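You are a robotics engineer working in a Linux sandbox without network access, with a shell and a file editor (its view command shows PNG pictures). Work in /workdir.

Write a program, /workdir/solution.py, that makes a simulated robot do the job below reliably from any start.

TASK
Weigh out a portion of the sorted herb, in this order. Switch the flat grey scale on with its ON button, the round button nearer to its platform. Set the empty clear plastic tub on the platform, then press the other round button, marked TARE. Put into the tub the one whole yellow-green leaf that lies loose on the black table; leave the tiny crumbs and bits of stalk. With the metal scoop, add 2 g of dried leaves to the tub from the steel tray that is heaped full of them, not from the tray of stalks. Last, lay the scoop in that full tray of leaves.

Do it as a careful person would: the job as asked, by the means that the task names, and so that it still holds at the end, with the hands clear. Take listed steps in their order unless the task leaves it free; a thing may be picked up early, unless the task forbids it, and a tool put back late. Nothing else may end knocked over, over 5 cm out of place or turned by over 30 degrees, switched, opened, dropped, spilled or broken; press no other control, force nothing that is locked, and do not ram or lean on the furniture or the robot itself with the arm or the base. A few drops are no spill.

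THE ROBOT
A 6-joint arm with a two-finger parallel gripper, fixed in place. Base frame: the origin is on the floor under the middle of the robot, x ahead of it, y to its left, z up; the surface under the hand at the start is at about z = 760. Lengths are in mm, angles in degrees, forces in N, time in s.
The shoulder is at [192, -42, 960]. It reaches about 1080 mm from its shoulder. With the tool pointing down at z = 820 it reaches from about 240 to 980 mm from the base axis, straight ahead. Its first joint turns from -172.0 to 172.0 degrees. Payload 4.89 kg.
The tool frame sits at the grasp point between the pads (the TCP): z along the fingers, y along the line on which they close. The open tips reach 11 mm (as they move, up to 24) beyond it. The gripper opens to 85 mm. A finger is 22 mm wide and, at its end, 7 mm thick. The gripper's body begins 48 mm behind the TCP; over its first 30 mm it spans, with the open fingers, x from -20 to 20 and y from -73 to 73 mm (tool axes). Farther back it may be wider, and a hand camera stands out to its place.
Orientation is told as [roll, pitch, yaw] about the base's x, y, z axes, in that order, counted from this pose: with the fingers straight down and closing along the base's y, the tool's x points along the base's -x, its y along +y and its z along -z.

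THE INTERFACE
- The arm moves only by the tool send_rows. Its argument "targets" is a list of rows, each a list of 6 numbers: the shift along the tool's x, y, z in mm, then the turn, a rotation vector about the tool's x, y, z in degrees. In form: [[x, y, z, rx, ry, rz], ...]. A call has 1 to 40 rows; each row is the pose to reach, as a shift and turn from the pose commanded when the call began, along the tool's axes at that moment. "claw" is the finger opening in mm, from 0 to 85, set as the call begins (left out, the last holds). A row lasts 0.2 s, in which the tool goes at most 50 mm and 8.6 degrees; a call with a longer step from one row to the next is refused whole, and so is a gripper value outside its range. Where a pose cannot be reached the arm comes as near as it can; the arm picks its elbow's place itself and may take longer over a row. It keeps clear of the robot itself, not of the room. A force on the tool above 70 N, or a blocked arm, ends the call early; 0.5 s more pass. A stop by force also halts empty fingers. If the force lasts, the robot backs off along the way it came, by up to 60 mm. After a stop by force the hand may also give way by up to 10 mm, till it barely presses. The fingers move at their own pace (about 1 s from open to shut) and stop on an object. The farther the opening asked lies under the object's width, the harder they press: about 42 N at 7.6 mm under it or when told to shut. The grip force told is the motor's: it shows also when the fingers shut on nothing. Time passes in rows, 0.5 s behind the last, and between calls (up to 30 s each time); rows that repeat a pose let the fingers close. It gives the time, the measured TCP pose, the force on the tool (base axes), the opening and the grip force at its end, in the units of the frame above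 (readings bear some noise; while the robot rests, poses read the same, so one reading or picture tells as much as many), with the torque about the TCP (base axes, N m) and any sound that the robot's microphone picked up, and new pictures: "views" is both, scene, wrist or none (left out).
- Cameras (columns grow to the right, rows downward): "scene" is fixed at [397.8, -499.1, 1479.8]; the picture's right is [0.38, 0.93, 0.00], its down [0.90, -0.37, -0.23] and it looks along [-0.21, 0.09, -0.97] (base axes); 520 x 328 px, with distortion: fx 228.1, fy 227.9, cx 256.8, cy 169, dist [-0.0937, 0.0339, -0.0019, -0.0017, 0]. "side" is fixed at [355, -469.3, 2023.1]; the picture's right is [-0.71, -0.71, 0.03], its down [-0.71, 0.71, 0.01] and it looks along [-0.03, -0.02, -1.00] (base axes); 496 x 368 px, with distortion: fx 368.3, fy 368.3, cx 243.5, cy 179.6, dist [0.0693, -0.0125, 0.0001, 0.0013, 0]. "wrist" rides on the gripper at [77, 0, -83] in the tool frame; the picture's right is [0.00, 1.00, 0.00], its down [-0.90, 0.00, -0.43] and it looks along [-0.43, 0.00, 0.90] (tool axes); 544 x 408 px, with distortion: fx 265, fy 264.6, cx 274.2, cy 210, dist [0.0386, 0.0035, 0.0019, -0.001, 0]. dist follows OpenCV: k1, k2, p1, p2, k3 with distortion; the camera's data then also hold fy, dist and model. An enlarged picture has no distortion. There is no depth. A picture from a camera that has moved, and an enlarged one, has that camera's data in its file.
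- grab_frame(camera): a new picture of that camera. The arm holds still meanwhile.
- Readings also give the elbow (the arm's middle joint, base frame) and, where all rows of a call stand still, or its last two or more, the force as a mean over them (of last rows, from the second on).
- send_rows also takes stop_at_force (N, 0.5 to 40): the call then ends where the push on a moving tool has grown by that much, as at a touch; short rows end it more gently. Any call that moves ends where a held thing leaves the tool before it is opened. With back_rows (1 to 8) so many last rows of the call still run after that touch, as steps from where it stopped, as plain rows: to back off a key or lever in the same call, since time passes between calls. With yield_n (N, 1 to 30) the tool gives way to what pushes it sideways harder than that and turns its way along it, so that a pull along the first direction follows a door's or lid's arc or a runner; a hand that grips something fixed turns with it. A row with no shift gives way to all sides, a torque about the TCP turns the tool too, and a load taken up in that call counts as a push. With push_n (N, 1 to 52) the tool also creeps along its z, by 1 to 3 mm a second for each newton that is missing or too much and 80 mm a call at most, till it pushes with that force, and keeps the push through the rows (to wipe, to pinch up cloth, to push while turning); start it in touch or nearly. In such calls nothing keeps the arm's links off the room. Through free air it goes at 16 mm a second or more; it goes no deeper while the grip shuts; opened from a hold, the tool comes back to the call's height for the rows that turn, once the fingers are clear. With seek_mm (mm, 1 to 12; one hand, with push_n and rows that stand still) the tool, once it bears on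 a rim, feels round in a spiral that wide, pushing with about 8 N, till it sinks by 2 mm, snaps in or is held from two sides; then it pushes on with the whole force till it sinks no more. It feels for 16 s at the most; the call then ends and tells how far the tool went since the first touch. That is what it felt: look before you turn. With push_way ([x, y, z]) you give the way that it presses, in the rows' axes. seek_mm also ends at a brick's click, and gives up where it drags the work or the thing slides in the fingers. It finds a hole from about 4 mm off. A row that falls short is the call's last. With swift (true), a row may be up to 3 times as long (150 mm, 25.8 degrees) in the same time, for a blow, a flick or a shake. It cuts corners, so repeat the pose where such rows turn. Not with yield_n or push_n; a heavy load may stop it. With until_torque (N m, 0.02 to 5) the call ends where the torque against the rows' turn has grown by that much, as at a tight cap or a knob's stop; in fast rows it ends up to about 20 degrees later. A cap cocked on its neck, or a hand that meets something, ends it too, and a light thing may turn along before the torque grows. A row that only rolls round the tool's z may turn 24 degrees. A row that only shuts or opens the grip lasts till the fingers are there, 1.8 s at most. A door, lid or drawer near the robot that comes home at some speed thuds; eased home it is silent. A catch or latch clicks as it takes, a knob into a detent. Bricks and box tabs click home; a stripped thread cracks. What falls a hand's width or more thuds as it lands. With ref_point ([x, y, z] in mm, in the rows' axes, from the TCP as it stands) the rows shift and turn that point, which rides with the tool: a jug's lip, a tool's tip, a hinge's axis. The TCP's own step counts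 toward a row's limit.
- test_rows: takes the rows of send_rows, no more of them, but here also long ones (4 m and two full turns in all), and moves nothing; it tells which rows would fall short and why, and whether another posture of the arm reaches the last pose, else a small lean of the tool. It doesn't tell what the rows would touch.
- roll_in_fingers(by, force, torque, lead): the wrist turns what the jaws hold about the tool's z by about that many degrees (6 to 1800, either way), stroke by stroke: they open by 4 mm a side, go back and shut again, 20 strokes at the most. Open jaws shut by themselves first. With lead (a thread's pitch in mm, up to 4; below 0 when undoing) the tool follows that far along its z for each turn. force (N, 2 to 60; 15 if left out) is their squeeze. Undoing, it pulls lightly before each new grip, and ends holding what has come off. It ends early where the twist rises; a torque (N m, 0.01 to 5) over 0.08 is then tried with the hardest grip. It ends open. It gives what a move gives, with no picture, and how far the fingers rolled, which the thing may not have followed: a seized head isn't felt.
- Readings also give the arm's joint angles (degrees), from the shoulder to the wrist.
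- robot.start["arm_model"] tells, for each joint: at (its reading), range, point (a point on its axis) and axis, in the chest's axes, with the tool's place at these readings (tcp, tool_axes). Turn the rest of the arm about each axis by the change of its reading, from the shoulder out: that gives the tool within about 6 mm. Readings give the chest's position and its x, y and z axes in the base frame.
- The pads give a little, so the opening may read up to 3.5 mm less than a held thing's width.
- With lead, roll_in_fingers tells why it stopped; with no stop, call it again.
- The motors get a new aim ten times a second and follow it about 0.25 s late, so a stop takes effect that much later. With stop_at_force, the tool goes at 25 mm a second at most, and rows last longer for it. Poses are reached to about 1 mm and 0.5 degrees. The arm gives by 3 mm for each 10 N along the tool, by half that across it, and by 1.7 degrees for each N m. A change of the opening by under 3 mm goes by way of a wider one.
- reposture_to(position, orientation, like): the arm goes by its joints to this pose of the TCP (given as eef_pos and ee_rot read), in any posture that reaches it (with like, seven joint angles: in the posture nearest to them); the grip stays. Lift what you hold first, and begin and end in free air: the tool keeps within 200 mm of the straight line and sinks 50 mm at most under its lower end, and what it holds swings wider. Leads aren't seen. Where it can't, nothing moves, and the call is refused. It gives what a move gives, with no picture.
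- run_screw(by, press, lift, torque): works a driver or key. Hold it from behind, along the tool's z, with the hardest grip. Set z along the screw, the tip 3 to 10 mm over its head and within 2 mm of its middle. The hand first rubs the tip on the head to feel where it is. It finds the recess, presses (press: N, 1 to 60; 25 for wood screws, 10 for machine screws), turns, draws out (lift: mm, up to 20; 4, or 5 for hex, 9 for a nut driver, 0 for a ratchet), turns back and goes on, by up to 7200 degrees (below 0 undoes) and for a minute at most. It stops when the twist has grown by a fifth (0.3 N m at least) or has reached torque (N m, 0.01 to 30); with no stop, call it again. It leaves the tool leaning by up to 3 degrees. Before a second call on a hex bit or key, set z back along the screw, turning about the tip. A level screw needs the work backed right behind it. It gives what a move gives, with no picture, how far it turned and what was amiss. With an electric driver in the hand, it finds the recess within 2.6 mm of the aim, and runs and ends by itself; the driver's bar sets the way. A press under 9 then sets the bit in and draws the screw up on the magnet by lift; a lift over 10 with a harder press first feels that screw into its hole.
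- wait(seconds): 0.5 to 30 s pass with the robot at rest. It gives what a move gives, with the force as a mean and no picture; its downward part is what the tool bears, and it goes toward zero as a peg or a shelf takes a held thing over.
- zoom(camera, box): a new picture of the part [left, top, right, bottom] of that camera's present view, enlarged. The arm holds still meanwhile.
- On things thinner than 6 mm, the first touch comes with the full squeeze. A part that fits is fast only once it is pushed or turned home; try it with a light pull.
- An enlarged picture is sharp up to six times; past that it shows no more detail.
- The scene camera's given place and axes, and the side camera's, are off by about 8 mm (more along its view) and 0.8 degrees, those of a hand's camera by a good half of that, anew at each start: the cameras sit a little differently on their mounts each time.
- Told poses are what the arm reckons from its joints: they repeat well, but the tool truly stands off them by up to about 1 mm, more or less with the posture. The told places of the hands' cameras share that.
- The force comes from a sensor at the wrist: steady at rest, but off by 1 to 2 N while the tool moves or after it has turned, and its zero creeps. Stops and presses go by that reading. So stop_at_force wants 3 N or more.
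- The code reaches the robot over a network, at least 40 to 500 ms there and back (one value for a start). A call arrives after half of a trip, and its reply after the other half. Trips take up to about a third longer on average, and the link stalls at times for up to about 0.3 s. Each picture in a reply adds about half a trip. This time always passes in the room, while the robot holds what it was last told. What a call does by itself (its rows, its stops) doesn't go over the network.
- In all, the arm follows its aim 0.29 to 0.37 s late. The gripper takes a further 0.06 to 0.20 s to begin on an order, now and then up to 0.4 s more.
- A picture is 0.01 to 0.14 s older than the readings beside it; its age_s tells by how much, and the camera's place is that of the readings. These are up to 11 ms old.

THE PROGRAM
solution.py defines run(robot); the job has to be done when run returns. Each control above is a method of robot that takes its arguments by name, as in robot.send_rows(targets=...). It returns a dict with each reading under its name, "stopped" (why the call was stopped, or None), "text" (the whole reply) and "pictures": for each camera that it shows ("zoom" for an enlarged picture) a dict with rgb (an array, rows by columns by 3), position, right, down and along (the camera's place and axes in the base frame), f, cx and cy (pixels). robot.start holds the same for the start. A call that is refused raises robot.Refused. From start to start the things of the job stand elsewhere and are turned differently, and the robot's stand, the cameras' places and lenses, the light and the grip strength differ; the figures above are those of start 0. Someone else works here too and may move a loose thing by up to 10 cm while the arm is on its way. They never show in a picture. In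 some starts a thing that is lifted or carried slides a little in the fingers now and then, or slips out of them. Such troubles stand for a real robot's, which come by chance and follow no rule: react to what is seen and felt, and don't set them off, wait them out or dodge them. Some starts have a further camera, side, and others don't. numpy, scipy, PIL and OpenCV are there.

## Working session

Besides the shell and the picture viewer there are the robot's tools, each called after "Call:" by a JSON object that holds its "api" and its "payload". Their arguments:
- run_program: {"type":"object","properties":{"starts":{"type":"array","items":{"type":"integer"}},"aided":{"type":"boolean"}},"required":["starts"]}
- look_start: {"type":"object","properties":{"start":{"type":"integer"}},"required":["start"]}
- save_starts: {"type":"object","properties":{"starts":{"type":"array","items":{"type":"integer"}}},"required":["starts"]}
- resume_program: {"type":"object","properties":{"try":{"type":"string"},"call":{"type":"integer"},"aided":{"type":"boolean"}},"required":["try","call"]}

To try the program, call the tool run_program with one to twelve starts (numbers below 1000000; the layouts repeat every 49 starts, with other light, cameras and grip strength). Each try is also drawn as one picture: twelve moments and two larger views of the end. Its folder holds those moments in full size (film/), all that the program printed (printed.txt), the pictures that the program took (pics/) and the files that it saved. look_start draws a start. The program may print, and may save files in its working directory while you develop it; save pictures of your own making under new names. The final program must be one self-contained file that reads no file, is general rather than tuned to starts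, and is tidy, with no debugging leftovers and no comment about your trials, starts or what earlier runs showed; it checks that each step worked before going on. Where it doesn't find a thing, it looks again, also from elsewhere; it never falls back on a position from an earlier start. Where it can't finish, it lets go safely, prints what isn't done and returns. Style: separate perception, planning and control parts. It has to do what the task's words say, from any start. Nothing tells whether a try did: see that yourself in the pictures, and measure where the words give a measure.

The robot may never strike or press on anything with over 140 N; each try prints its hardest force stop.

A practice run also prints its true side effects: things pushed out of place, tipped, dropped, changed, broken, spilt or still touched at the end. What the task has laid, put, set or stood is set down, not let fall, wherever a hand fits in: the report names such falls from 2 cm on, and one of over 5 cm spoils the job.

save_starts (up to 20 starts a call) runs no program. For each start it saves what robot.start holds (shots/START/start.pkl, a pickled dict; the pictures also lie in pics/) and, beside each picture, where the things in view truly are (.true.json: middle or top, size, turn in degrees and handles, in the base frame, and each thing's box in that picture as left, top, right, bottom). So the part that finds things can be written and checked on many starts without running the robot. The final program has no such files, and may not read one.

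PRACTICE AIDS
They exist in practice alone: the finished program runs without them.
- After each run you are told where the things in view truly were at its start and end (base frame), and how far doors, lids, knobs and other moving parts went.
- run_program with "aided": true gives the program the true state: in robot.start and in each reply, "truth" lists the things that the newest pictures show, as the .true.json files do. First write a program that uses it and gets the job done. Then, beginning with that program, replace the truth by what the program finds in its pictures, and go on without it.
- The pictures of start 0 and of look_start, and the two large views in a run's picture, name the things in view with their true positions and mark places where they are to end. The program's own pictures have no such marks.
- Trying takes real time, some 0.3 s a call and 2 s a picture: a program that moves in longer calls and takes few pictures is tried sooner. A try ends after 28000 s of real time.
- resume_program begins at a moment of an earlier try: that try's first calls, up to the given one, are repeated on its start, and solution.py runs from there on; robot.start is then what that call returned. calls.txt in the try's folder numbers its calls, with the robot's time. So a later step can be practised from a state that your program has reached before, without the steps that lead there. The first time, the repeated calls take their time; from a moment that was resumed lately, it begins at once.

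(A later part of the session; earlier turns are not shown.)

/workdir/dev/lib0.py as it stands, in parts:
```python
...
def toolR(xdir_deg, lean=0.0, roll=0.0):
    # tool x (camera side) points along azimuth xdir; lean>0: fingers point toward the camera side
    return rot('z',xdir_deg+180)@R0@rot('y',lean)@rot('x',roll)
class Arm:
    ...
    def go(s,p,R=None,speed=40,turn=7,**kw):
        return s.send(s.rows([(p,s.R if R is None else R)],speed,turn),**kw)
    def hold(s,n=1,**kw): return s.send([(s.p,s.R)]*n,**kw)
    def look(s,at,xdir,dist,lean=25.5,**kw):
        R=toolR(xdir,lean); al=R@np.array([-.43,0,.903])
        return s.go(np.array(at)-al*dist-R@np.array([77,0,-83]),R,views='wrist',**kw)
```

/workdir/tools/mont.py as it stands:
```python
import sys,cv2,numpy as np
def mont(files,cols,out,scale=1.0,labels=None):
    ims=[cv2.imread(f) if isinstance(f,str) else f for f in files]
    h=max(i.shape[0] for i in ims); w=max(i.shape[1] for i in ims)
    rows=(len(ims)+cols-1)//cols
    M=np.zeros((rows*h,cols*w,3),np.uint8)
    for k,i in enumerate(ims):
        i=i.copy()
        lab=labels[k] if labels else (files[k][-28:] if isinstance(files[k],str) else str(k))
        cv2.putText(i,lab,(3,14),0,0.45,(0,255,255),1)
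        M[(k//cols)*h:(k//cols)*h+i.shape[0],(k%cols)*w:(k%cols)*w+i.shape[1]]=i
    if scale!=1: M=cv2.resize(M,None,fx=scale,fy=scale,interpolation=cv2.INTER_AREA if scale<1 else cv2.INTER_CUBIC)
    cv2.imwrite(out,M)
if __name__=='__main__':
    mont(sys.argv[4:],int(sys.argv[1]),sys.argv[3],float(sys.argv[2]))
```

```bash
cd /workdir; cut -c1-230 runs/004_start5/printed.txt; ls runs/004_start5/pics/*.png | xargs -n1 basename | tr '\n' ' '; python3 tools/mont.py 5 0.6 view/a.png $(ls runs/004_start5/pics/*.png | grep -v -e side -e scene -e 000_)
```

```text
 4.3 [483.4, -264.6, 811.6] [0.0, 0.1, -90.0] F [0.5, 1.1, 1.5] w 0.0 32.2 None []
STOPPED stopped in row 9: the force on the tool changed by as much as was asked; the commanded pose now lies on the row's line, as far along as the tool got [483.2, -264.7, 801.2] [-0.6, -0.4, 0.3]
press 6.8 [483.2, -264.7, 801.2] [0.1, 0.1, -90.0] F [-0.6, -0.4, 0.3] w 0.0 32.3 stopped in row 9: the force on the tool changed by as much as was asked; the commanded pose now lies on the row's line, as far along as the tool got
time_s: 6.8
eef_pos: [483.2, -264.7, 801.2]
ee_rot: [0.1, 0.1, -90.0]
wrist_force: [-0.6, -0.4, 0.3]
moment: [0.0, -0.15, -0.01]
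width: 0.0
gripper_force: 32.3
joint angles: [-47.6, 20.3, 0.0, 123.2, 143.6, 89.9, 42.4]
elbow: [165.0, -103.9, 1359.0]
joints allow a turn about the tool's z of: [130.0, -210.0]
chest position: [0.1, -0.0, 960.0]
chest axes: [[1.0, 0.0, 0.0], [0.0, 1.0, 0.0], [0.0, 0.0, 1.0]]
heard: click
stopped in row 9: the force on the tool changed by as much as was asked; the commanded pose now lies on the row's line, as far along as the tool got
 8.2 [482.9, -264.4, 898.4] [0.1, 0.0, -90.0] F [-0.3, -0.5, -0.2] w 0.0 32.6 None []
n 169.0
 18.4 [327.9, -581.8, 806.0] [0.0, -0.2, -100.9] F [-0.2, 0.4, -0.5] w 39.9 0.1 None []
grip 21.2 [328.3, -582.2, 808.8] [1.1, -0.2, -100.8] F [0.2, 0.3, 3.9] w 9.9 42.0 None []
{'name': 'weighing tub', 'centre': [396.0, -595.0, 783.0], 'size': [148.0, 188.0, 44.0], 'yaw': -11.0, 'tilt': 1, 'foot_top_z': [760.0, 807.0]}
lift 23.4 [328.0, -581.6, 886.5] [-0.1, -0.2, -101.0] F [-0.2, -0.2, -1.5] w 7.2 41.4 None []
{'name': 'weighing tub', 'centre': [391.0, -594.0, 848.0], 'size': [148.0, 188.0, 44.0], 'yaw': -11.0, 'tilt': 13, 'foot_top_z': [810.0, 886.0]}
OFF 3.9102429592034675 1.532712910936288 time_s: 28.6
eef_pos: [516.4, -251.2, 838.7]
ee_rot: [1.5, -0.3, -90.1]
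wrist_force: [-1.9, 0.2, 7.8]
moment: [-0.02, -0.88, 0.02]
width: 8.4
gripper_force: 41.6
joint angles: [-44.1, 17.8, 0.0, 119.2, 138.2, 89.1, 46.0]
elbow: [157.9, -84.8, 1364.9]
joints allow a turn about the tool's z of: [120.0, -220.0]
chest position: [-0.1, 0.1, 960.0]
chest axes: [[1.0, 0.0, 0.0002], [0.0, 1.0, -0.0001], [-0.0002, 0.0001, 1.0]]
 28.6 [516.4, -251.2, 838.7] [1.5, -0.3, -90.1] F [-1.9, 0.2, 7.8] w 8.4 41.6 None []
{'name': 'weighing tub', 'centre': [584.0, -251.0, 808.0], 'size': [148.0, 188.0, 44.0], 'yaw': 0.0, 'tilt': 5, 'foot_top_z': [779.0, 837.0]}
STOPPED stopped in row 7: the force on the tool changed by as much as was asked; the commanded pose now lies on the row's line, as far along as the tool got [516.9, -250.8, 829.7] [-0.1, -0.8, 4.8]
down 31.2 [516.9, -250.8, 829.7] [2.1, -0.3, -90.2] F [-0.1, -0.8, 4.8] w 9.6 42.0 stopped in row 7: the force on the tool changed by as much as was asked; the commanded pose now lies on the row's line, as far along as the tool go
{'name': 'weighing tub', 'centre': [586.0, -251.0, 804.0], 'size': [148.0, 188.0, 44.0], 'yaw': 0.0, 'tilt': 1, 'foot_top_z': [781.0, 827.0]}
 33.9 [516.4, -250.7, 829.7] [2.2, -0.3, -90.2] F [-0.1, -0.5, -0.9] w 29.7 0.0 None []
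{'name': 'weighing tub', 'centre': [585.0, -251.0, 803.0], 'size': [148.0, 188.0, 44.0], 'yaw': 0.0, 'tilt': 0, 'foot_top_z': [781.0, 825.0]}
OFF 3.6769552621700483 2.009974113850996 time_s: 35.4
eef_pos: [519.3, -249.8, 917.1]
ee_rot: [0.1, -0.1, -90.2]
wrist_force: [-0.4, -0.3, -1.1]
moment: [0.04, -0.07, 0.01]
width: 29.7
gripper_force: 0.0
joint angles: [-43.4, 10.8, 0.0, 113.1, 124.0, 90.0, 46.8]
elbow: [123.0, -50.2, 1376.9]
joints allow a turn about the tool's z of: [120.0, -220.0]
chest position: [0.1, -0.0, 960.0]
chest axes: [[1.0, 0.0, 0.0], [0.0, 1.0, 0.0], [0.0, 0.0, 1.0]]
OFF 2.4512890173840827 2.268258665891482 time_s: 39.0
eef_pos: [507.0, -216.8, 868.6]
ee_rot: [0.4, 27.7, 0.6]
wrist_force: [-0.3, 0.6, -2.9]
moment: [-0.09, 0.19, 0.07]
width: 29.7
gripper_force: 0.1
joint angles: [-34.1, 24.0, 0.0, 101.1, 101.5, 105.0, -31.4]
elbow: [206.9, -91.1, 1347.9]
joints allow a turn about the tool's z of: [200.0, -140.0]
chest position: [0.1, -0.0, 960.0]
chest axes: [[1.0, 0.0, 0.0], [0.0, 1.0, 0.0], [0.0, 0.0, 1.0]]
OFF 0.8544003745317877 2.4105664141149896 time_s: 43.1
eef_pos: [462.1, -264.4, 848.4]
ee_rot: [-2.4, 0.2, -89.9]
wrist_force: [0.1, 0.6, -0.7]
moment: [-0.07, 0.02, 0.01]
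width: 0.0
gripper_force: 33.6
joint angles: [-48.6, 13.3, 0.0, 122.3, 133.8, 91.7, 41.3]
elbow: [129.9, -69.3, 1374.1]
joints allow a turn about the tool's z of: [130.0, -210.0]
chest position: [0.1, -0.0, 960.0]
chest axes: [[1.0, 0.0, 0.0], [0.0, 1.0, 0.0], [0.0, 0.0, 1.0]]
OFF 1.7464249196573143 2.6351571064507446 time_s: 44.1
eef_pos: [460.7, -264.4, 810.0]
ee_rot: [-2.6, 0.3, -89.7]
wrist_force: [-0.6, 0.0, -0.8]
moment: [0.01, -0.07, 0.01]
width: 0.0
gripper_force: 34.0
joint angles: [-48.7, 17.9, 0.0, 124.2, 140.2, 91.7, 41.1]
elbow: [150.9, -93.1, 1364.0]
joints allow a turn about the tool's z of: [130.0, -210.0]
chest position: [0.2, -0.0, 960.0]
chest axes: [[1.0, 0.0, -0.0001], [0.0, 1.0, 0.0], [0.0001, 0.0, 1.0]]
 44.1 [460.7, -264.4, 810.0] [-2.6, 0.3, -89.7] F [-0.6, 0.0, -0.8] w 0.0 34.0 None []
STOPPED stopped in row 7: the force on the tool changed by as much as was asked; the commanded pose now lies on the row's line, as far along as the tool got [459.9, -264.5, 801.4] [0.4, -0.3, 1.6]
press 46.4 [459.9, -264.5, 801.4] [-2.5, 0.2, -89.8] F [0.4, -0.3, 1.6] w 0.0 34.4 stopped in row 7: the force on the tool changed by as much as was asked; the commanded pose now lies on the row's line, as far along as the tool go
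time_s: 46.4
eef_pos: [459.9, -264.5, 801.4]
ee_rot: [-2.5, 0.2, -89.8]
wrist_force: [0.4, -0.3, 1.6]
moment: [0.01, 0.03, 0.0]
width: 0.0
gripper_force: 34.4
joint angles: [-48.8, 18.9, 0.0, 124.7, 141.8, 91.7, 41.0]
elbow: [156.0, -99.0, 1362.1]
joints allow a turn about the tool's z of: [130.0, -210.0]
chest position: [0.1, -0.0, 960.0]
chest axes: [[1.0, 0.0, 0.0], [0.0, 1.0, 0.0], [0.0, 0.0, 1.0]]
heard: click
stopped in row 7: the force on the tool changed by as much as was asked; the commanded pose now lies on the row's line, as far along as the tool got
 47.8 [461.5, -264.5, 898.8] [-2.2, 0.0, -89.7] F [0.4, -0.1, -0.5] w 0.0 33.9 None []
STOPPED stopped in row 7: the force on the tool changed by as much as was asked; the commanded pose now lies on the row's line, as far along as the tool got [491.9, -1.4, 782.7] [-0.2, 0.0, 0.5]
table 59.2 [491.9, -1.4, 782.7] [0.4, -0.1, -90.2] F [-0.2, 0.0, 0.5] w 39.9 0.2 stopped in row 7: the force on the tool changed by as much as was asked; the commanded pose now lies on the row's line, as far along as the tool got 
leaf 61.9 [491.7, -1.6, 785.7] [0.4, -0.1, -90.2] F [-0.2, -0.2, -0.9] w 30.0 0.1 None []
leaf 63.6 [491.7, -1.6, 785.8] [0.4, -0.1, -90.2] F [-0.2, 0.0, -0.7] w 25.5 4.3 None []
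leaf 65.3 [491.7, -1.6, 785.8] [0.4, -0.1, -90.2] F [-0.2, 0.1, -0.6] w 25.5 21.9 None []
 67.6 [490.6, -0.9, 912.7] [0.4, -0.1, -90.2] F [0.1, 0.0, -1.5] w 25.5 22.2 None []
{'name': 'stemmed leaf', 'centre': [491.0, -1.0, 890.0], 'size': [44.0, 26.0, 6.0], 'yaw': 90.0, 'tilt': 0, 'foot_top_z': [887.0, 893.0]}
 73.3 [581.4, -248.9, 811.1] [0.2, 0.0, 0.1] F [-0.1, -0.9, -1.6] w 25.5 22.0 None []
 75.4 [581.4, -248.8, 811.3] [0.2, 0.0, 0.1] F [-0.4, -0.8, -1.6] w 40.5 0.0 None []
{'scale power button': {'name': 'scale power button', 'centre': [483.0, -265.0, 777.0], 'handles': [[483.0, -265.0, 779.0]], 'moves': 'slides', 'axis': [0.0, 0.0, -1.0], 'now': -0.0, 'shut_open': [0.0, 2.0]}, 'weighing tub': {'nam
000_scene.png 000_side.png 000_wrist.png 002_wrist.png 006_wrist.png 007_zoom.png 010_scene.png 010_wrist.png 011_scene.png 011_wrist.png 012_scene.png 012_wrist.png 014_scene.png 014_wrist.png 015_scene.png 015_wrist.png 016_scene.png 016_wrist.png 018_wrist.png 020_zoom.png 022_wrist.png 026_wrist.png 028_zoom.png 030_wrist.png 034_wrist.png 036_wrist.png 037_wrist.png 038_wrist.png 041_wrist.png 043_wrist.png 045_wrist.png 047_zoom.png 
```

View /workdir/view/a.png

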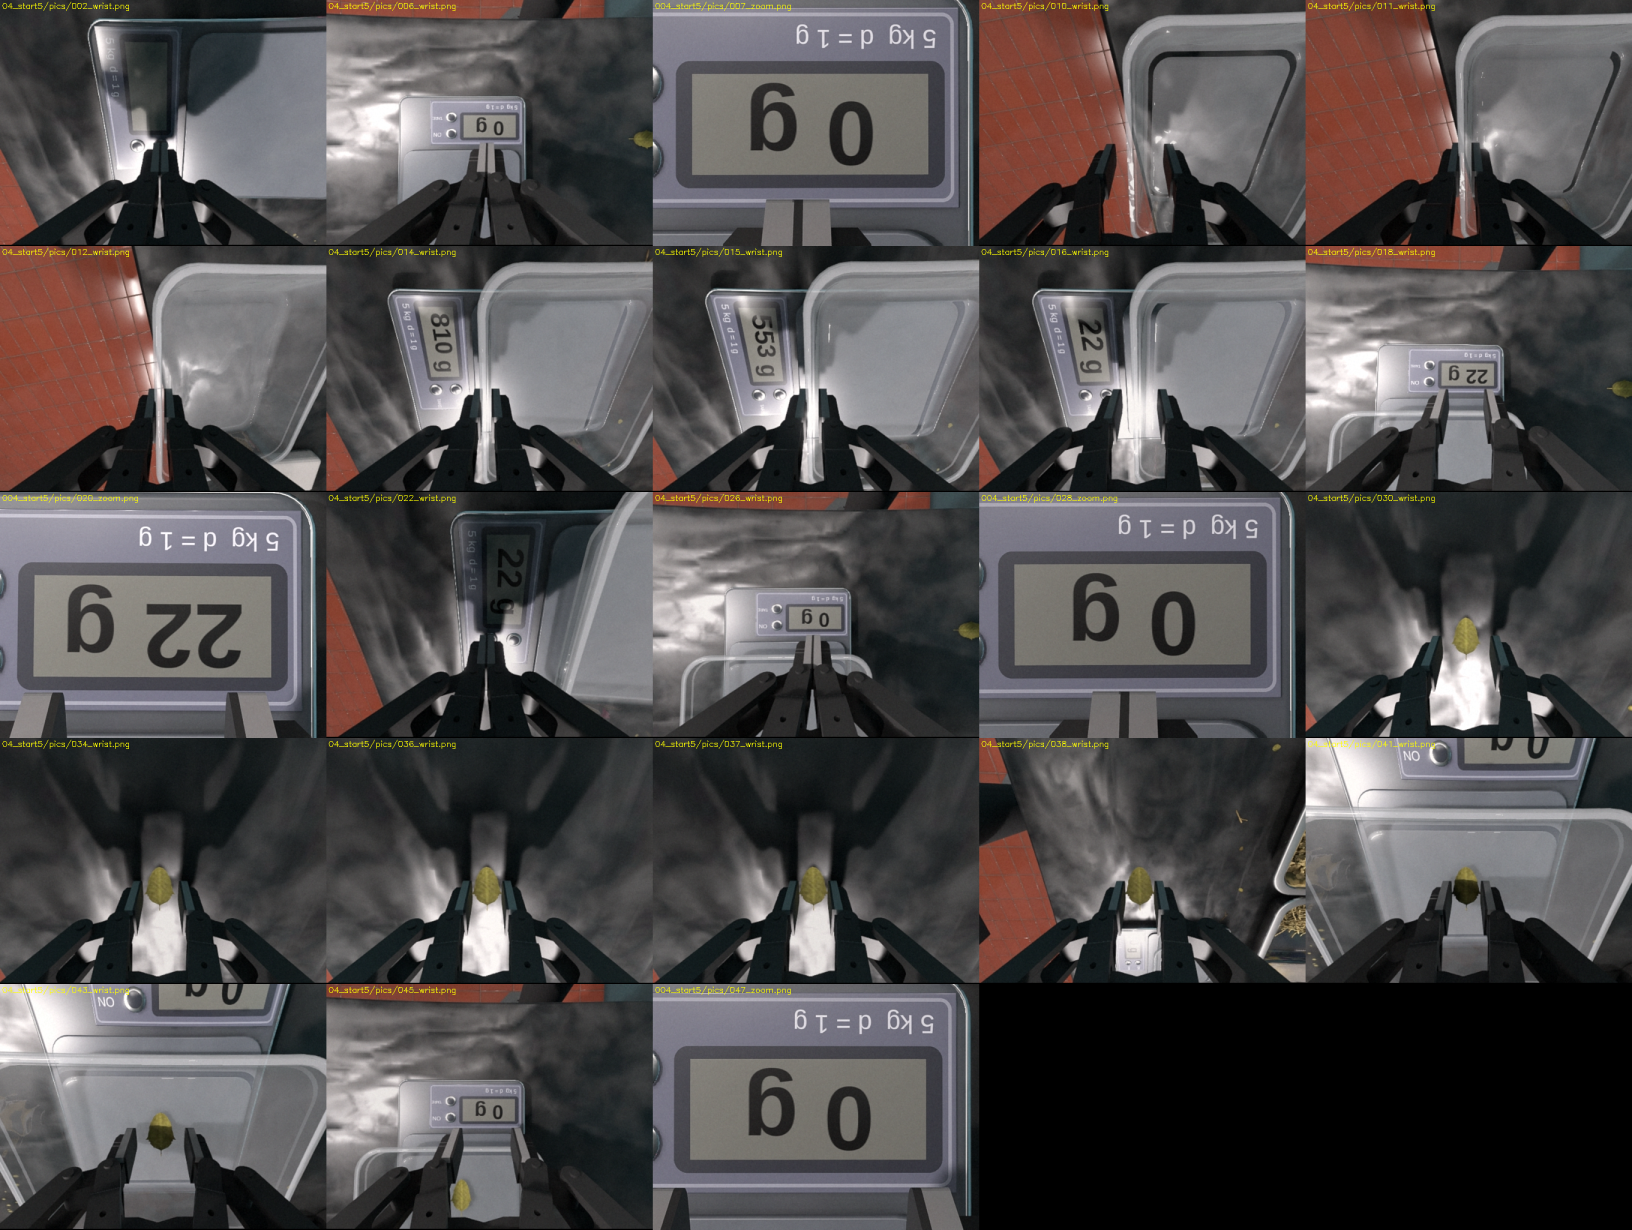

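```bash
cd /workdir; cat >> dev/lib0.py <<'E'
def d2(a): return np.array([np.cos(np.radians(a)),np.sin(np.radians(a)),0])
def wrap(a): return (a+180)%360-180
def brief(r,t=''): print(t,r['time_s'],r['eef_pos'],r['ee_rot'],'F',r['wrist_force'],'M',r['moment'],'w',r['width'],r['gripper_force'],(r['stopped'] or '')[:60],r.get('heard',''))
E
cat > dev/e3.py <<'E'
def run(robot):
    a=Arm(robot); T=a.truth
    c=np.array([482,206,777.]); dr=34-2
    h=np.array([439,179,780.])
    a.go(a.p+[0,0,100],claw=85)
    a.go([500,50,960],toolR(180))
    for xd,lean in ((180,25.5),(dr+90,25.5),(dr+90,-10),(dr+90,-30)):
        a.look(c,xd,200 if lean>-20 else 260,lean=lean); robot.zoom(camera='wrist',box=[140,110,410,312])
    a.go(h+[0,0,150],toolR(dr+90))
    a.go(h+[0,0,100],toolR(dr,30),claw=50)
    z=a.R[:,2]
    brief(a.go(h-z*50,views='wrist'))
    brief(a.go(h-z*8,speed=10,views='wrist',stop_at_force=5))
    brief(a.hold(5,claw=0,views='both'),'grip'); print(T['tea scoop'])
    brief(a.go(a.p+[0,0,100],speed=15,views='both'),'lift'); print(T['tea scoop'])
    print(a.last['text'])
    a.go([700,0,930],toolR(90,30),views='both'); print(T['tea scoop'])
    print(a.last['text'])
E
cat dev/lib0.py dev/e3.py > solution.py
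```

```text
(no output)
```

Call:
{"api": "resume_program", "payload": {"try": "runs/004_start5", "call": 37, "aided": true}}

```text
start 5: the program ran to its end; ended at 110 s after 17 calls; force stops 0; side effects: scoop is still touched; picture: runs/005_start5/film.png
truly, at the start (base frame, mm): scale power button middle [483.0, -265.0, 777.0], slid to -0.0 (shut 0.0, open 2.0); weighing tub middle [392.0, -594.0, 782.0], turned -11.0 degrees; scale platform top [581.0, -250.0, 781.0], turned -90.0 degrees; scale tare button middle [462.0, -265.0, 777.0], slid to -0.0 (shut 0.0, open 2.0); stemmed leaf middle [491.0, -1.0, 763.0], turned 90.0 degrees; tea scoop middle [482.0, 206.0, 777.0], turned -146.0 degrees; herb tray middle [841.0, 44.0, 782.0], turned -90.0 degrees; herb tray top [841.0, 44.0, 763.0], turned -90.0 degrees; kitchen scale middle [550.0, -250.0, 770.0], turned -90.0 degrees
truly, at the end (base frame, mm): weighing tub middle [585.0, -251.0, 803.0], turned 0.0 degrees; scale platform top [581.0, -250.0, 781.0], turned -90.0 degrees; stemmed leaf middle [582.0, -248.0, 787.0], turned -179.0 degrees; tea scoop middle [701.0, 56.0, 920.0], turned -89.0 degrees; herb tray middle [841.0, 44.0, 782.0], turned -90.0 degrees; herb tray top [841.0, 44.0, 763.0], turned -90.0 degrees; stalk end middle [639.0, 41.0, 761.0], turned -55.0 degrees; leaf crumb middle [672.0, -90.0, 761.0], turned -40.0 degrees; leaf crumb middle [658.0, 120.0, 761.0], turned 10.0 degrees; stalk end middle [652.0, -152.0, 761.0], turned 60.0 degrees; leaf crumb middle [695.0, 175.0, 761.0], turned -70.0 degrees; stalk end middle [640.0, 214.0, 761.0], turned 10.0 degrees; stalk tray middle [866.0, -186.0, 782.0], turned -90.0 degrees; leaf jar middle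 [788.0, 291.0, 886.0], turned -78.0 degrees; kitchen scale middle [550.0, -250.0, 770.0], turned -90.0 degrees; screw lid middle [969.0, 226.0, 772.0], turned -60.0 degrees
truly, parts that move: scale power button slides from 0 (shut) to 2 (open) mm: -0 at the start, -0 to 1.3 on the way, -0 at the end; scale tare button slides from 0 (shut) to 2 (open) mm: -0 at the start, -0 to 1.2 on the way, -0 at the end
 99.2 [418.3, 166.7, 824.5] [0.1, 30.1, -147.8] F [-0.5, 1.8, 1.0] M [-0.26, -0.05, -0.15] w 50.4 0.0  
 101.8 [435.2, 177.8, 788.2] [0.0, 30.0, -147.9] F [0.3, -0.6, -0.2] M [0.06, 0.01, 0.04] w 50.4 0.1  
grip 104.3 [435.5, 177.1, 788.2] [0.0, 30.0, -147.8] F [-0.8, -0.1, 0.0] M [0.04, -0.08, -0.01] w 22.5 42.1  
{'name': 'tea scoop', 'centre': [482.0, 206.0, 777.0], 'size': [169.0, 59.0, 35.0], 'yaw': -147.0, 'tilt': 0, 'foot_top_z': [760.0, 795.0], 'handles': [[439.0, 180.0, 780.0]]}
lift 106.7 [435.6, 177.3, 887.9] [0.0, 29.9, -147.9] F [0.1, -0.5, -1.2] M [0.05, 0.06, 0.01] w 22.5 41.7  
{'name': 'tea scoop', 'centre': [482.0, 206.0, 876.0], 'size': [169.0, 59.0, 35.0], 'yaw': -147.0, 'tilt': 0, 'foot_top_z': [859.0, 894.0], 'handles': [[439.0, 180.0, 879.0]]}
time_s: 106.7
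eef_pos: [435.6, 177.3, 887.9]
ee_rot: [0.0, 29.9, -147.9]
wrist_force: [0.1, -0.5, -1.2]
moment: [0.05, 0.06, 0.01]
width: 22.5
gripper_force: 41.7
joint angles: [-4.5, -5.8, 0.0, 152.3, 171.2, 72.7, 147.2]
elbow: [16.9, 10.1, 1383.0]
joints allow a turn about the tool's z of: [20.0, -320.0]
chest position: [0.1, -0.0, 960.0]
chest axes: [[1.0, 0.0, 0.0], [0.0, 1.0, 0.0], [0.0, 0.0, 1.0]]
{'name': 'tea scoop', 'centre': [700.0, 56.0, 920.0], 'size': [169.0, 59.0, 35.0], 'yaw': -89.0, 'tilt': 1, 'foot_top_z': [901.0, 938.0], 'handles': [[700.0, 5.0, 922.0]]}
time_s: 109.6
eef_pos: [700.1, 0.8, 931.0]
ee_rot: [0.3, 30.1, -90.1]
wrist_force: [-0.1, 0.0, -2.4]
moment: [0.0, 0.02, -0.01]
width: 22.5
gripper_force: 41.7
joint angles: [-22.6, 26.5, 0.0, 90.7, 105.0, 62.3, 64.6]
elbow: [238.1, -65.9, 1340.0]
joints allow a turn about the tool's z of: [110.0, -240.0]
chest position: [0.2, -0.0, 960.0]
chest axes: [[1.0, -0.0001, 0.0], [0.0001, 1.0, 0.0], [0.0, 0.0, 1.0]]
```

```bash
cd /workdir; head -8 runs/005_start5/printed.txt | cut -c1-200; tail -22 runs/005_start5/calls.txt | tr '\n' ';'; ls runs/005_start5/pics/*.png | xargs -n1 basename | tr '\n' ' '; python3 tools/mont.py 4 0.7 view/a.png $(ls runs/005_start5/pics/*zoom.png | tail -4)  $(ls runs/005_start5/pics/*wrist.png | tail -4)
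```

```text
 99.2 [418.3, 166.7, 824.5] [0.1, 30.1, -147.8] F [-0.5, 1.8, 1.0] M [-0.26, -0.05, -0.15] w 50.4 0.0  
 101.8 [435.2, 177.8, 788.2] [0.0, 30.0, -147.9] F [0.3, -0.6, -0.2] M [0.06, 0.01, 0.04] w 50.4 0.1  
grip 104.3 [435.5, 177.1, 788.2] [0.0, 30.0, -147.8] F [-0.8, -0.1, 0.0] M [0.04, -0.08, -0.01] w 22.5 42.1  
{'name': 'tea scoop', 'centre': [482.0, 206.0, 777.0], 'size': [169.0, 59.0, 35.0], 'yaw': -147.0, 'tilt': 0, 'foot_top_z': [760.0, 795.0], 'handles': [[439.0, 180.0, 780.0]]}
lift 106.7 [435.6, 177.3, 887.9] [0.0, 29.9, -147.9] F [0.1, -0.5, -1.2] M [0.05, 0.06, 0.01] w 22.5 41.7  
{'name': 'tea scoop', 'centre': [482.0, 206.0, 876.0], 'size': [169.0, 59.0, 35.0], 'yaw': -147.0, 'tilt': 0, 'foot_top_z': [859.0, 894.0], 'handles': [[439.0, 180.0, 879.0]]}
time_s: 106.7
eef_pos: [435.6, 177.3, 887.9]
33 73.3 s send_rows;34 75.4 s send_rows;35 76.9 s send_rows;36 78.7 s send_rows;37 79.0 s zoom;38 80.5 s send_rows;39 82.9 s send_rows;40 84.9 s send_rows;41 85.2 s zoom;42 87.9 s send_rows;43 88.2 s zoom;44 90.4 s send_rows;45 90.7 s zoom;46 92.2 s send_rows;47 92.5 s zoom;48 94.3 s send_rows;49 98.0 s send_rows;50 99.2 s send_rows;51 101.8 s send_rows;52 104.3 s send_rows;53 106.7 s send_rows;54 109.6 s send_rows;051_zoom.png 054_wrist.png 056_zoom.png 057_wrist.png 058_zoom.png 059_wrist.png 061_zoom.png 062_wrist.png 063_zoom.png 067_wrist.png 068_wrist.png 069_scene.png 069_wrist.png 070_scene.png 070_wrist.png 071_scene.png 071_wrist.png 
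```

View /workdir/view/a.png

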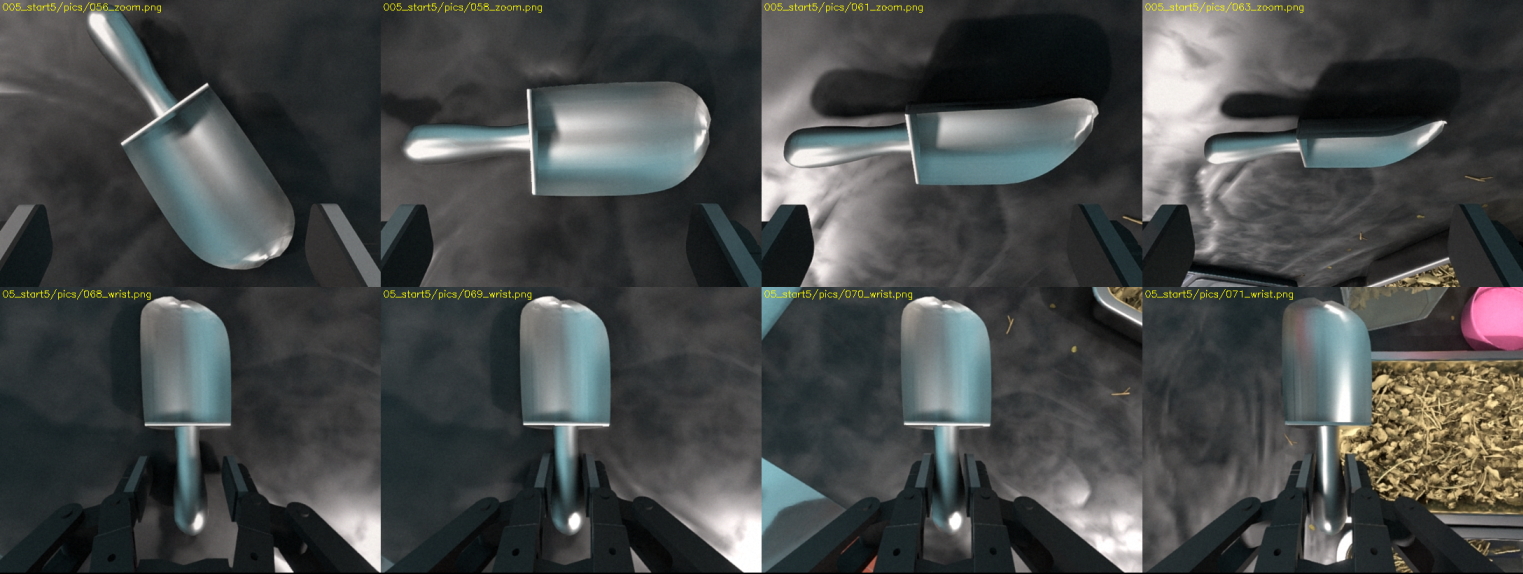

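```bash
cd /workdir; cat > dev/e4.py <<'E'
def run(robot):
    a=Arm(robot); T=a.truth
    a.p=np.array([700,0,930.]); a.R=toolR(90,30)
    tip=a.R.T@np.array([0,140,-26.])
    def P(t,pitch,dr=90,roll=0):
        R=toolR(dr,30-pitch); 
        return np.array(t,float)-R@tip,R
    def go(t,pitch,dr=90,**kw):
        p,R=P(t,pitch,dr); r=a.go(p,R,**kw); brief(r,f'{t} {pitch}'); 
        s=T['tea scoop']; print('    ',s['centre'],s['yaw'],s['tilt'],s['foot_top_z']); return r
    go([800,30,860],30)
    go([800,30,810],30,views='wrist')
    go([800,30,795],30,speed=3,stop_at_force=8,views='wrist')
    go([800,45,780],30,speed=3,stop_at_force=8,views='wrist')
    go([800,80,778],30,speed=5,stop_at_force=8,views='wrist')
    go([800,90,810],0,speed=5,turn=3,views='wrist')
    go([800,90,880],-5,speed=10,views='wrist')
    robot.zoom(camera='wrist',box=[140,0,410,202])
    print(a.last['text']); print([ (t['name']) for t in a.last['truth']])
    go([583,-240,870],-5,speed=20,views='wrist')
    for pt in (10,20,25,30,35,40,50,60):
        go([583,-240,835],pt,speed=10,turn=3,views='wrist')
    print(a.last['text']); print(a.last['truth'])
E
cat dev/lib0.py dev/e4.py > solution.py
```

```text
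(no output)
```

Call:
{"api": "resume_program", "payload": {"try": "runs/005_start5", "call": 54, "aided": true}}

```text
start 5: the program ran to its end; ended at 142 s after 17 calls; force stops 0; side effects: scoop is still touched; something was spilt; picture: runs/006_start5/film.png
truly, at the start (base frame, mm): scale power button middle [483.0, -265.0, 777.0], slid to -0.0 (shut 0.0, open 2.0); weighing tub middle [392.0, -594.0, 782.0], turned -11.0 degrees; scale platform top [581.0, -250.0, 781.0], turned -90.0 degrees; scale tare button middle [462.0, -265.0, 777.0], slid to -0.0 (shut 0.0, open 2.0); stemmed leaf middle [491.0, -1.0, 763.0], turned 90.0 degrees; tea scoop middle [482.0, 206.0, 777.0], turned -146.0 degrees; herb tray middle [841.0, 44.0, 782.0], turned -90.0 degrees; herb tray top [841.0, 44.0, 763.0], turned -90.0 degrees; kitchen scale middle [550.0, -250.0, 770.0], turned -90.0 degrees
truly, at the end (base frame, mm): scale power button middle [483.0, -265.0, 777.0], slid to -0.0 (shut 0.0, open 2.0); weighing tub middle [486.0, -359.0, 796.0], turned -13.0 degrees; scale platform top [581.0, -250.0, 781.0], turned -90.0 degrees; scale tare button middle [462.0, -265.0, 777.0], slid to -0.0 (shut 0.0, open 2.0); stemmed leaf middle [484.0, -353.0, 781.0], turned 168.0 degrees; tea scoop middle [586.0, -278.0, 914.0], turned -91.0 degrees; herb tray middle [841.0, 44.0, 782.0], turned -90.0 degrees; herb tray top [841.0, 44.0, 763.0], turned -90.0 degrees; kitchen scale middle [550.0, -250.0, 770.0], turned -90.0 degrees; leaf crumb middle [700.0, -330.0, 761.0], turned -80.0 degrees; stalk tray middle [866.0, -186.0, 782.0], turned -90.0 degrees; small screw lid middle [660.0, -590.0, 767.0], turned -90.0 degrees; syrup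 pump middle [903.0, -580.0, 924.0], slid to -0.0 (shut 0.0, open 13.0); open packing jar middle [725.0, -665.0, 812.0], turned -75.0 degrees
truly, parts that move: scale power button slides from 0 (shut) to 2 (open) mm: -0 at the start, -0 to -0 on the way, -0 at the end; scale tare button slides from 0 (shut) to 2 (open) mm: -0 at the start, -0 to -0 on the way, -0 at the end; syrup pump slides from 0 (shut) to 13 (open) mm: -0 at the start, -0 to -0 on the way, -0 at the end
 [826.0, 1001.0]
time_s: 142.1
eef_pos: [583.7, -286.3, 971.0]
ee_rot: [-0.2, -29.9, -89.6]
wrist_force: [-0.2, -1.0, -1.5]
moment: [0.08, -0.01, 0.04]
width: 21.6
gripper_force: 40.8
joint angles: [-31.7, 15.2, 0.0, 108.6, 140.6, 115.1, 54.2]
elbow: [158.0, -53.0, 1370.0]
joints allow a turn about the tool's z of: [120.0, -230.0]
chest position: [0.1, -0.0, 960.0]
chest axes: [[1.0, 0.0, 0.0], [0.0, 1.0, 0.0], [0.0, 0.0, 1.0]]
[{'name': 'scale power button', 'centre': [483.0, -265.0, 777.0], 'handles': [[483.0, -265.0, 779.0]], 'moves': 'slides', 'axis': [0.0, 0.0, -1.0], 'now': -0.0, 'shut_open': [0.0, 2.0]}, {'name': 'weighing tub', 'centre': [486.0, -359.0, 796.0], 'size': [148.0, 188.0, 44.0], 'yaw': -13.0, 'tilt': 11, 'foot_top_z': [757.0, 835.0]}, {'name': 'scale platform', 'top': [581.0, -250.0, 781.0], 'size': [144.0, 150.0], 'yaw': -90.0}, {'name': 'scale tare button', 'centre': [462.0, -265.0, 777.0], 'handles': [[462.0, -265.0, 779.0]], 'moves': 'slides', 'axis': [0.0, 0.0, -1.0], 'now': -0.0, 'shut_open': [0.0, 2.0]}, {'name': 'stemmed leaf', 'centre': [484.0, -353.0, 781.0], 'size': [44.0, 26.0, 6.0], 'yaw': 168.0, 'tilt': 11, 'foot_top_z': [776.0, 787.0]}, {'name': 'tea scoop', 'centre': [586.0, -278.0, 914.0], 'size': [169.0, 59.0, 35.0], 'yaw': -91.0, 'tilt': 70, 'foot_top_z': [826.0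, 1001.0], 'handles': [[584.0, -294.0, 962.0]]}, {'name': 'herb tray', 'centre': [841.0, 44.0, 782.0], 'size': [226.0, 320.0, 45.0], 'yaw': -90.0, 'tilt': 0, 'foot_top_z': [760.0, 805.0]}, {'name': 'herb tray', 'top': [841.0, 44.0, 763.0], 'size': [170.0, 264.0], 'yaw': -90.0}, {'name': 'kitchen scale', 'centre': [550.0, -250.0, 770.0], 'size': [164.0, 232.0, 21.0], 'yaw': -90.0, 'tilt': 0, 'foot_top_z': [760.0, 781.0]}, {'name': 'leaf crumb', 'centre': [700.0, -330.0, 761.0], 'size': [8.0, 5.0, 1.0], 'yaw': -80.0, 'tilt': 0, 'foot_top_z': [760.0, 761.0]}, {'name': 'stalk tray', 'centre': [866.0, -186.0, 782.0], 'size': [226.0, 320.0, 45.0], 'yaw': -90.0, 'tilt': 0, 'foot_top_z': [760.0, 805.0]}, {'name': 'small screw lid', 'centre': [660.0, -590.0, 767.0], 'size': [76.0, 76.0, 14.0], 'yaw': -90.0, 'tilt': 0, 'foot_top_z': [760.0, 774.0]}, {'name': 'syrup pump', 'centre': [903.0, -580.0, 924.0], 'handles': [[920.0, -580.0, 936.0]], 'moves': 'slides', 'axis': [0.0, 0.0, -1.0], 'now': -0.0, 'shut_open': [0.0, 13.0]}, {'name': 'open packing jar', 'centre': [725.0, -665.0, 812.0], 'size': [76.0, 76.0, 105.0], 'yaw': -75.0, 'tilt': 0, 'foot_top_z': [760.0, 865.0]}]
```

```bash
cd /workdir; head -50 runs/006_start5/printed.txt | cut -c1-200;  python3 tools/mont.py 5 0.6 view/a.png $(ls runs/006_start5/pics/*.png | tail -16)
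```

```text
OFF 3.005725097855576 0.31622772989363457 time_s: 111.6
eef_pos: [800.7, -76.3, 954.7]
ee_rot: [0.1, 0.0, -89.7]
wrist_force: [-0.1, -1.9, -2.6]
moment: [0.21, -0.01, 0.0]
width: 21.9
gripper_force: 41.8
joint angles: [-16.2, 36.7, 0.0, 68.7, 105.5, 90.0, 73.5]
elbow: [306.0, -64.1, 1300.9]
joints allow a turn about the tool's z of: [100.0, -240.0]
chest position: [0.1, -0.0, 960.0]
chest axes: [[1.0, 0.0, 0.0], [0.0, 1.0, 0.0], [0.0, 0.0, 1.0]]
[800, 30, 860] 30 111.6 [800.7, -76.3, 954.7] [0.1, 0.0, -89.7] F [-0.1, -1.9, -2.6] M [0.21, -0.01, 0.0] w 21.9 41.8  
     [801.0, -39.0, 910.0] -89.0 38 [843.0, 977.0]
[800, 30, 810] 30 112.8 [801.0, -77.0, 904.2] [0.0, 0.0, -89.7] F [0.6, -1.5, -1.9] M [0.18, 0.12, 0.01] w 21.9 41.7  
     [801.0, -40.0, 860.0] -89.0 37 [793.0, 927.0]
[800, 30, 795] 30 114.7 [801.0, -76.7, 888.9] [0.0, 0.1, -89.7] F [0.0, -0.2, -1.0] M [0.04, 0.0, 0.01] w 21.9 41.5  
     [802.0, -40.0, 845.0] -89.0 37 [778.0, 912.0]
[800, 45, 780] 30 117.2 [800.1, -61.9, 874.4] [0.0, 0.1, -89.7] F [0.0, -0.5, -0.7] M [0.06, -0.03, 0.01] w 21.9 42.2  
     [801.0, -25.0, 830.0] -89.0 37 [763.0, 897.0]
[800, 80, 778] 30 119.7 [800.1, -26.6, 871.9] [0.0, 0.0, -89.7] F [-0.1, 0.2, -1.1] M [-0.11, -0.01, 0.0] w 21.9 41.3  
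     [801.0, 10.0, 828.0] -89.0 38 [761.0, 895.0]
[800, 90, 810] 0 122.6 [800.7, -49.3, 837.4] [0.4, 30.1, -89.6] F [-0.4, 1.9, -1.2] M [-0.29, 0.0, -0.02] w 21.6 42.1  
     [803.0, 2.0, 808.0] -91.0 18 [763.0, 852.0]
[800, 90, 880] -5 124.7 [800.1, -50.6, 894.6] [0.0, 35.1, -89.9] F [-1.1, 2.5, -1.4] M [-0.32, -0.12, -0.09] w 21.6 41.5  
     [803.0, 1.0, 863.0] -92.0 20 [817.0, 910.0]
time_s: 124.7
eef_pos: [800.1, -50.6, 894.6]
ee_rot: [0.0, 35.1, -89.9]
wrist_force: [-1.1, 2.5, -1.4]
moment: [-0.32, -0.12, -0.09]
width: 21.6
gripper_force: 41.5
joint angles: [-24.5, 43.6, 0.0, 68.4, 95.7, 58.5, 60.8]
elbow: [330.0, -115.0, 1268.1]
joints allow a turn about the tool's z of: [110.0, -230.0]
chest position: [0.1, -0.0, 960.0]
chest axes: [[1.0, 0.0, 0.0], [0.0, 1.0, 0.0], [0.0, 0.0, 1.0]]
['weighing tub', 'scale platform', 'stemmed leaf', 'tea scoop', 'herb tray', 'herb tray', 'leaf crumb', 'stalk tray', 'leaf crumb', 'stalk end', 'stalk end', 'kitchen scale', 'leaf jar', 'screw lid', 
[583, -240, 870] -5 129.9 [583.6, -381.1, 884.5] [0.0, 35.3, -90.0] F [0.6, 2.2, 0.1] M [-0.12, 0.07, -0.02] w 21.6 42.0  
     [587.0, -329.0, 855.0] -92.0 18 [811.0, 899.0]
[583, -240, 835] 10 131.8 [584.5, -372.4, 886.6] [-0.1, 19.9, -89.8] F [-0.9, 1.4, -0.2] M [-0.06, -0.14, -0.07] w 21.6 42.3  
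     [586.0, -324.0, 856.0] -90.0 22 [807.0, 905.0]
[583, -240, 835] 20 133.5 [584.3, -361.4, 908.9] [-0.1, 9.7, -89.8] F [-0.5, 0.9, -1.7] M [-0.16, -0.06, -0.02] w 21.6 41.8  
     [586.0, -319.0, 870.0] -90.0 31 [809.0, 931.0]
[583, -240, 835] 25 134.8 [583.5, -355.4, 918.7] [-0.1, 5.0, -89.8] F [-0.1, 0.6, -1.3] M [-0.12, -0.01, -0.02] w 21.6 41.8  
     [586.0, -316.0, 876.0] -90.0 36 [810.0, 942.0]
[583, -240, 835] 30 136.1 [584.0, -347.3, 928.9] [-0.1, 0.1, -89.8] F [-0.1, 0.4, -1.4] M [-0.1, -0.01, 0.0] w 21.6 41.1  
     [586.0, -312.0, 883.0] -90.0 40 [813.0, 954.0]
[583, -240, 835] 35 137.4 [584.5, -338.9, 938.1] [-0.1, -5.1, -89.8] F [-0.3, 0.0, -1.8] M [-0.05, -0.01, 0.0] w 21.6 41.8  
```

View /workdir/view/a.png

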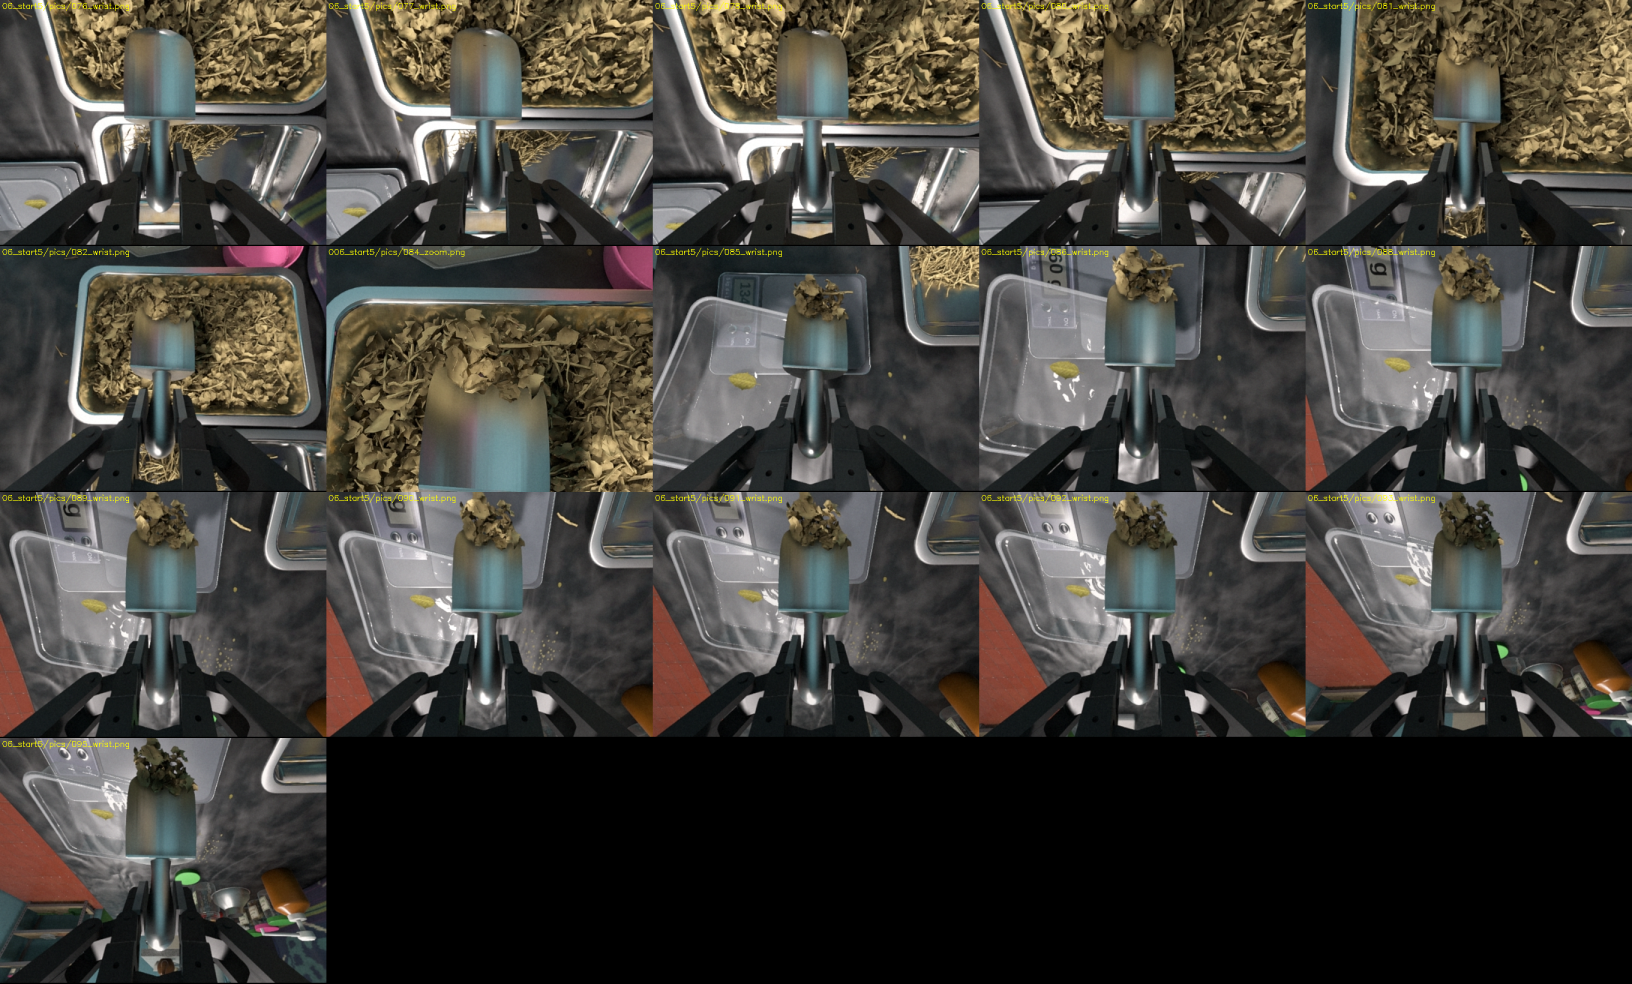

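```bash
cd /workdir; python3 tools/mont.py 2 1.5 view/a.png runs/005_start5/pics/0{56,58,61,63}_zoom.png; cat runs/005_start5/pics/0{56,58,61,63}_zoom.json
```

```text
{"position": [482.8, 206.6, 976.9], "right": [-0.0042, 1.0, -0.0044], "down": [1.0, 0.0042, 0.0017], "along": [0.0018, -0.0044, -1.0], "f": 539.2, "cx": 269.9, "cy": 203.1, "age_s": 0.042}{"position": [483.1, 206.2, 977.6], "right": [0.8479, 0.5301, -0.0009], "down": [0.5301, -0.8479, 0.0003], "along": [-0.0007, -0.0007, -1.0], "f": 539.2, "cx": 269.9, "cy": 203.1, "age_s": 0.036}{"position": [421.3, 304.1, 939.8], "right": [0.8489, 0.5285, 0.0023], "down": [0.4281, -0.6901, 0.5836], "along": [0.3101, -0.4944, -0.8121], "f": 539.2, "cx": 269.9, "cy": 203.1, "age_s": 0.042}{"position": [369.3, 388.1, 925.0], "right": [0.8492, 0.5281, -0.0005], "down": [0.2994, -0.4806, 0.8242], "along": [0.435, -0.7, -0.5662], "f": 539.2, "cx": 269.9, "cy": 203.1, "age_s": 0.023}
```

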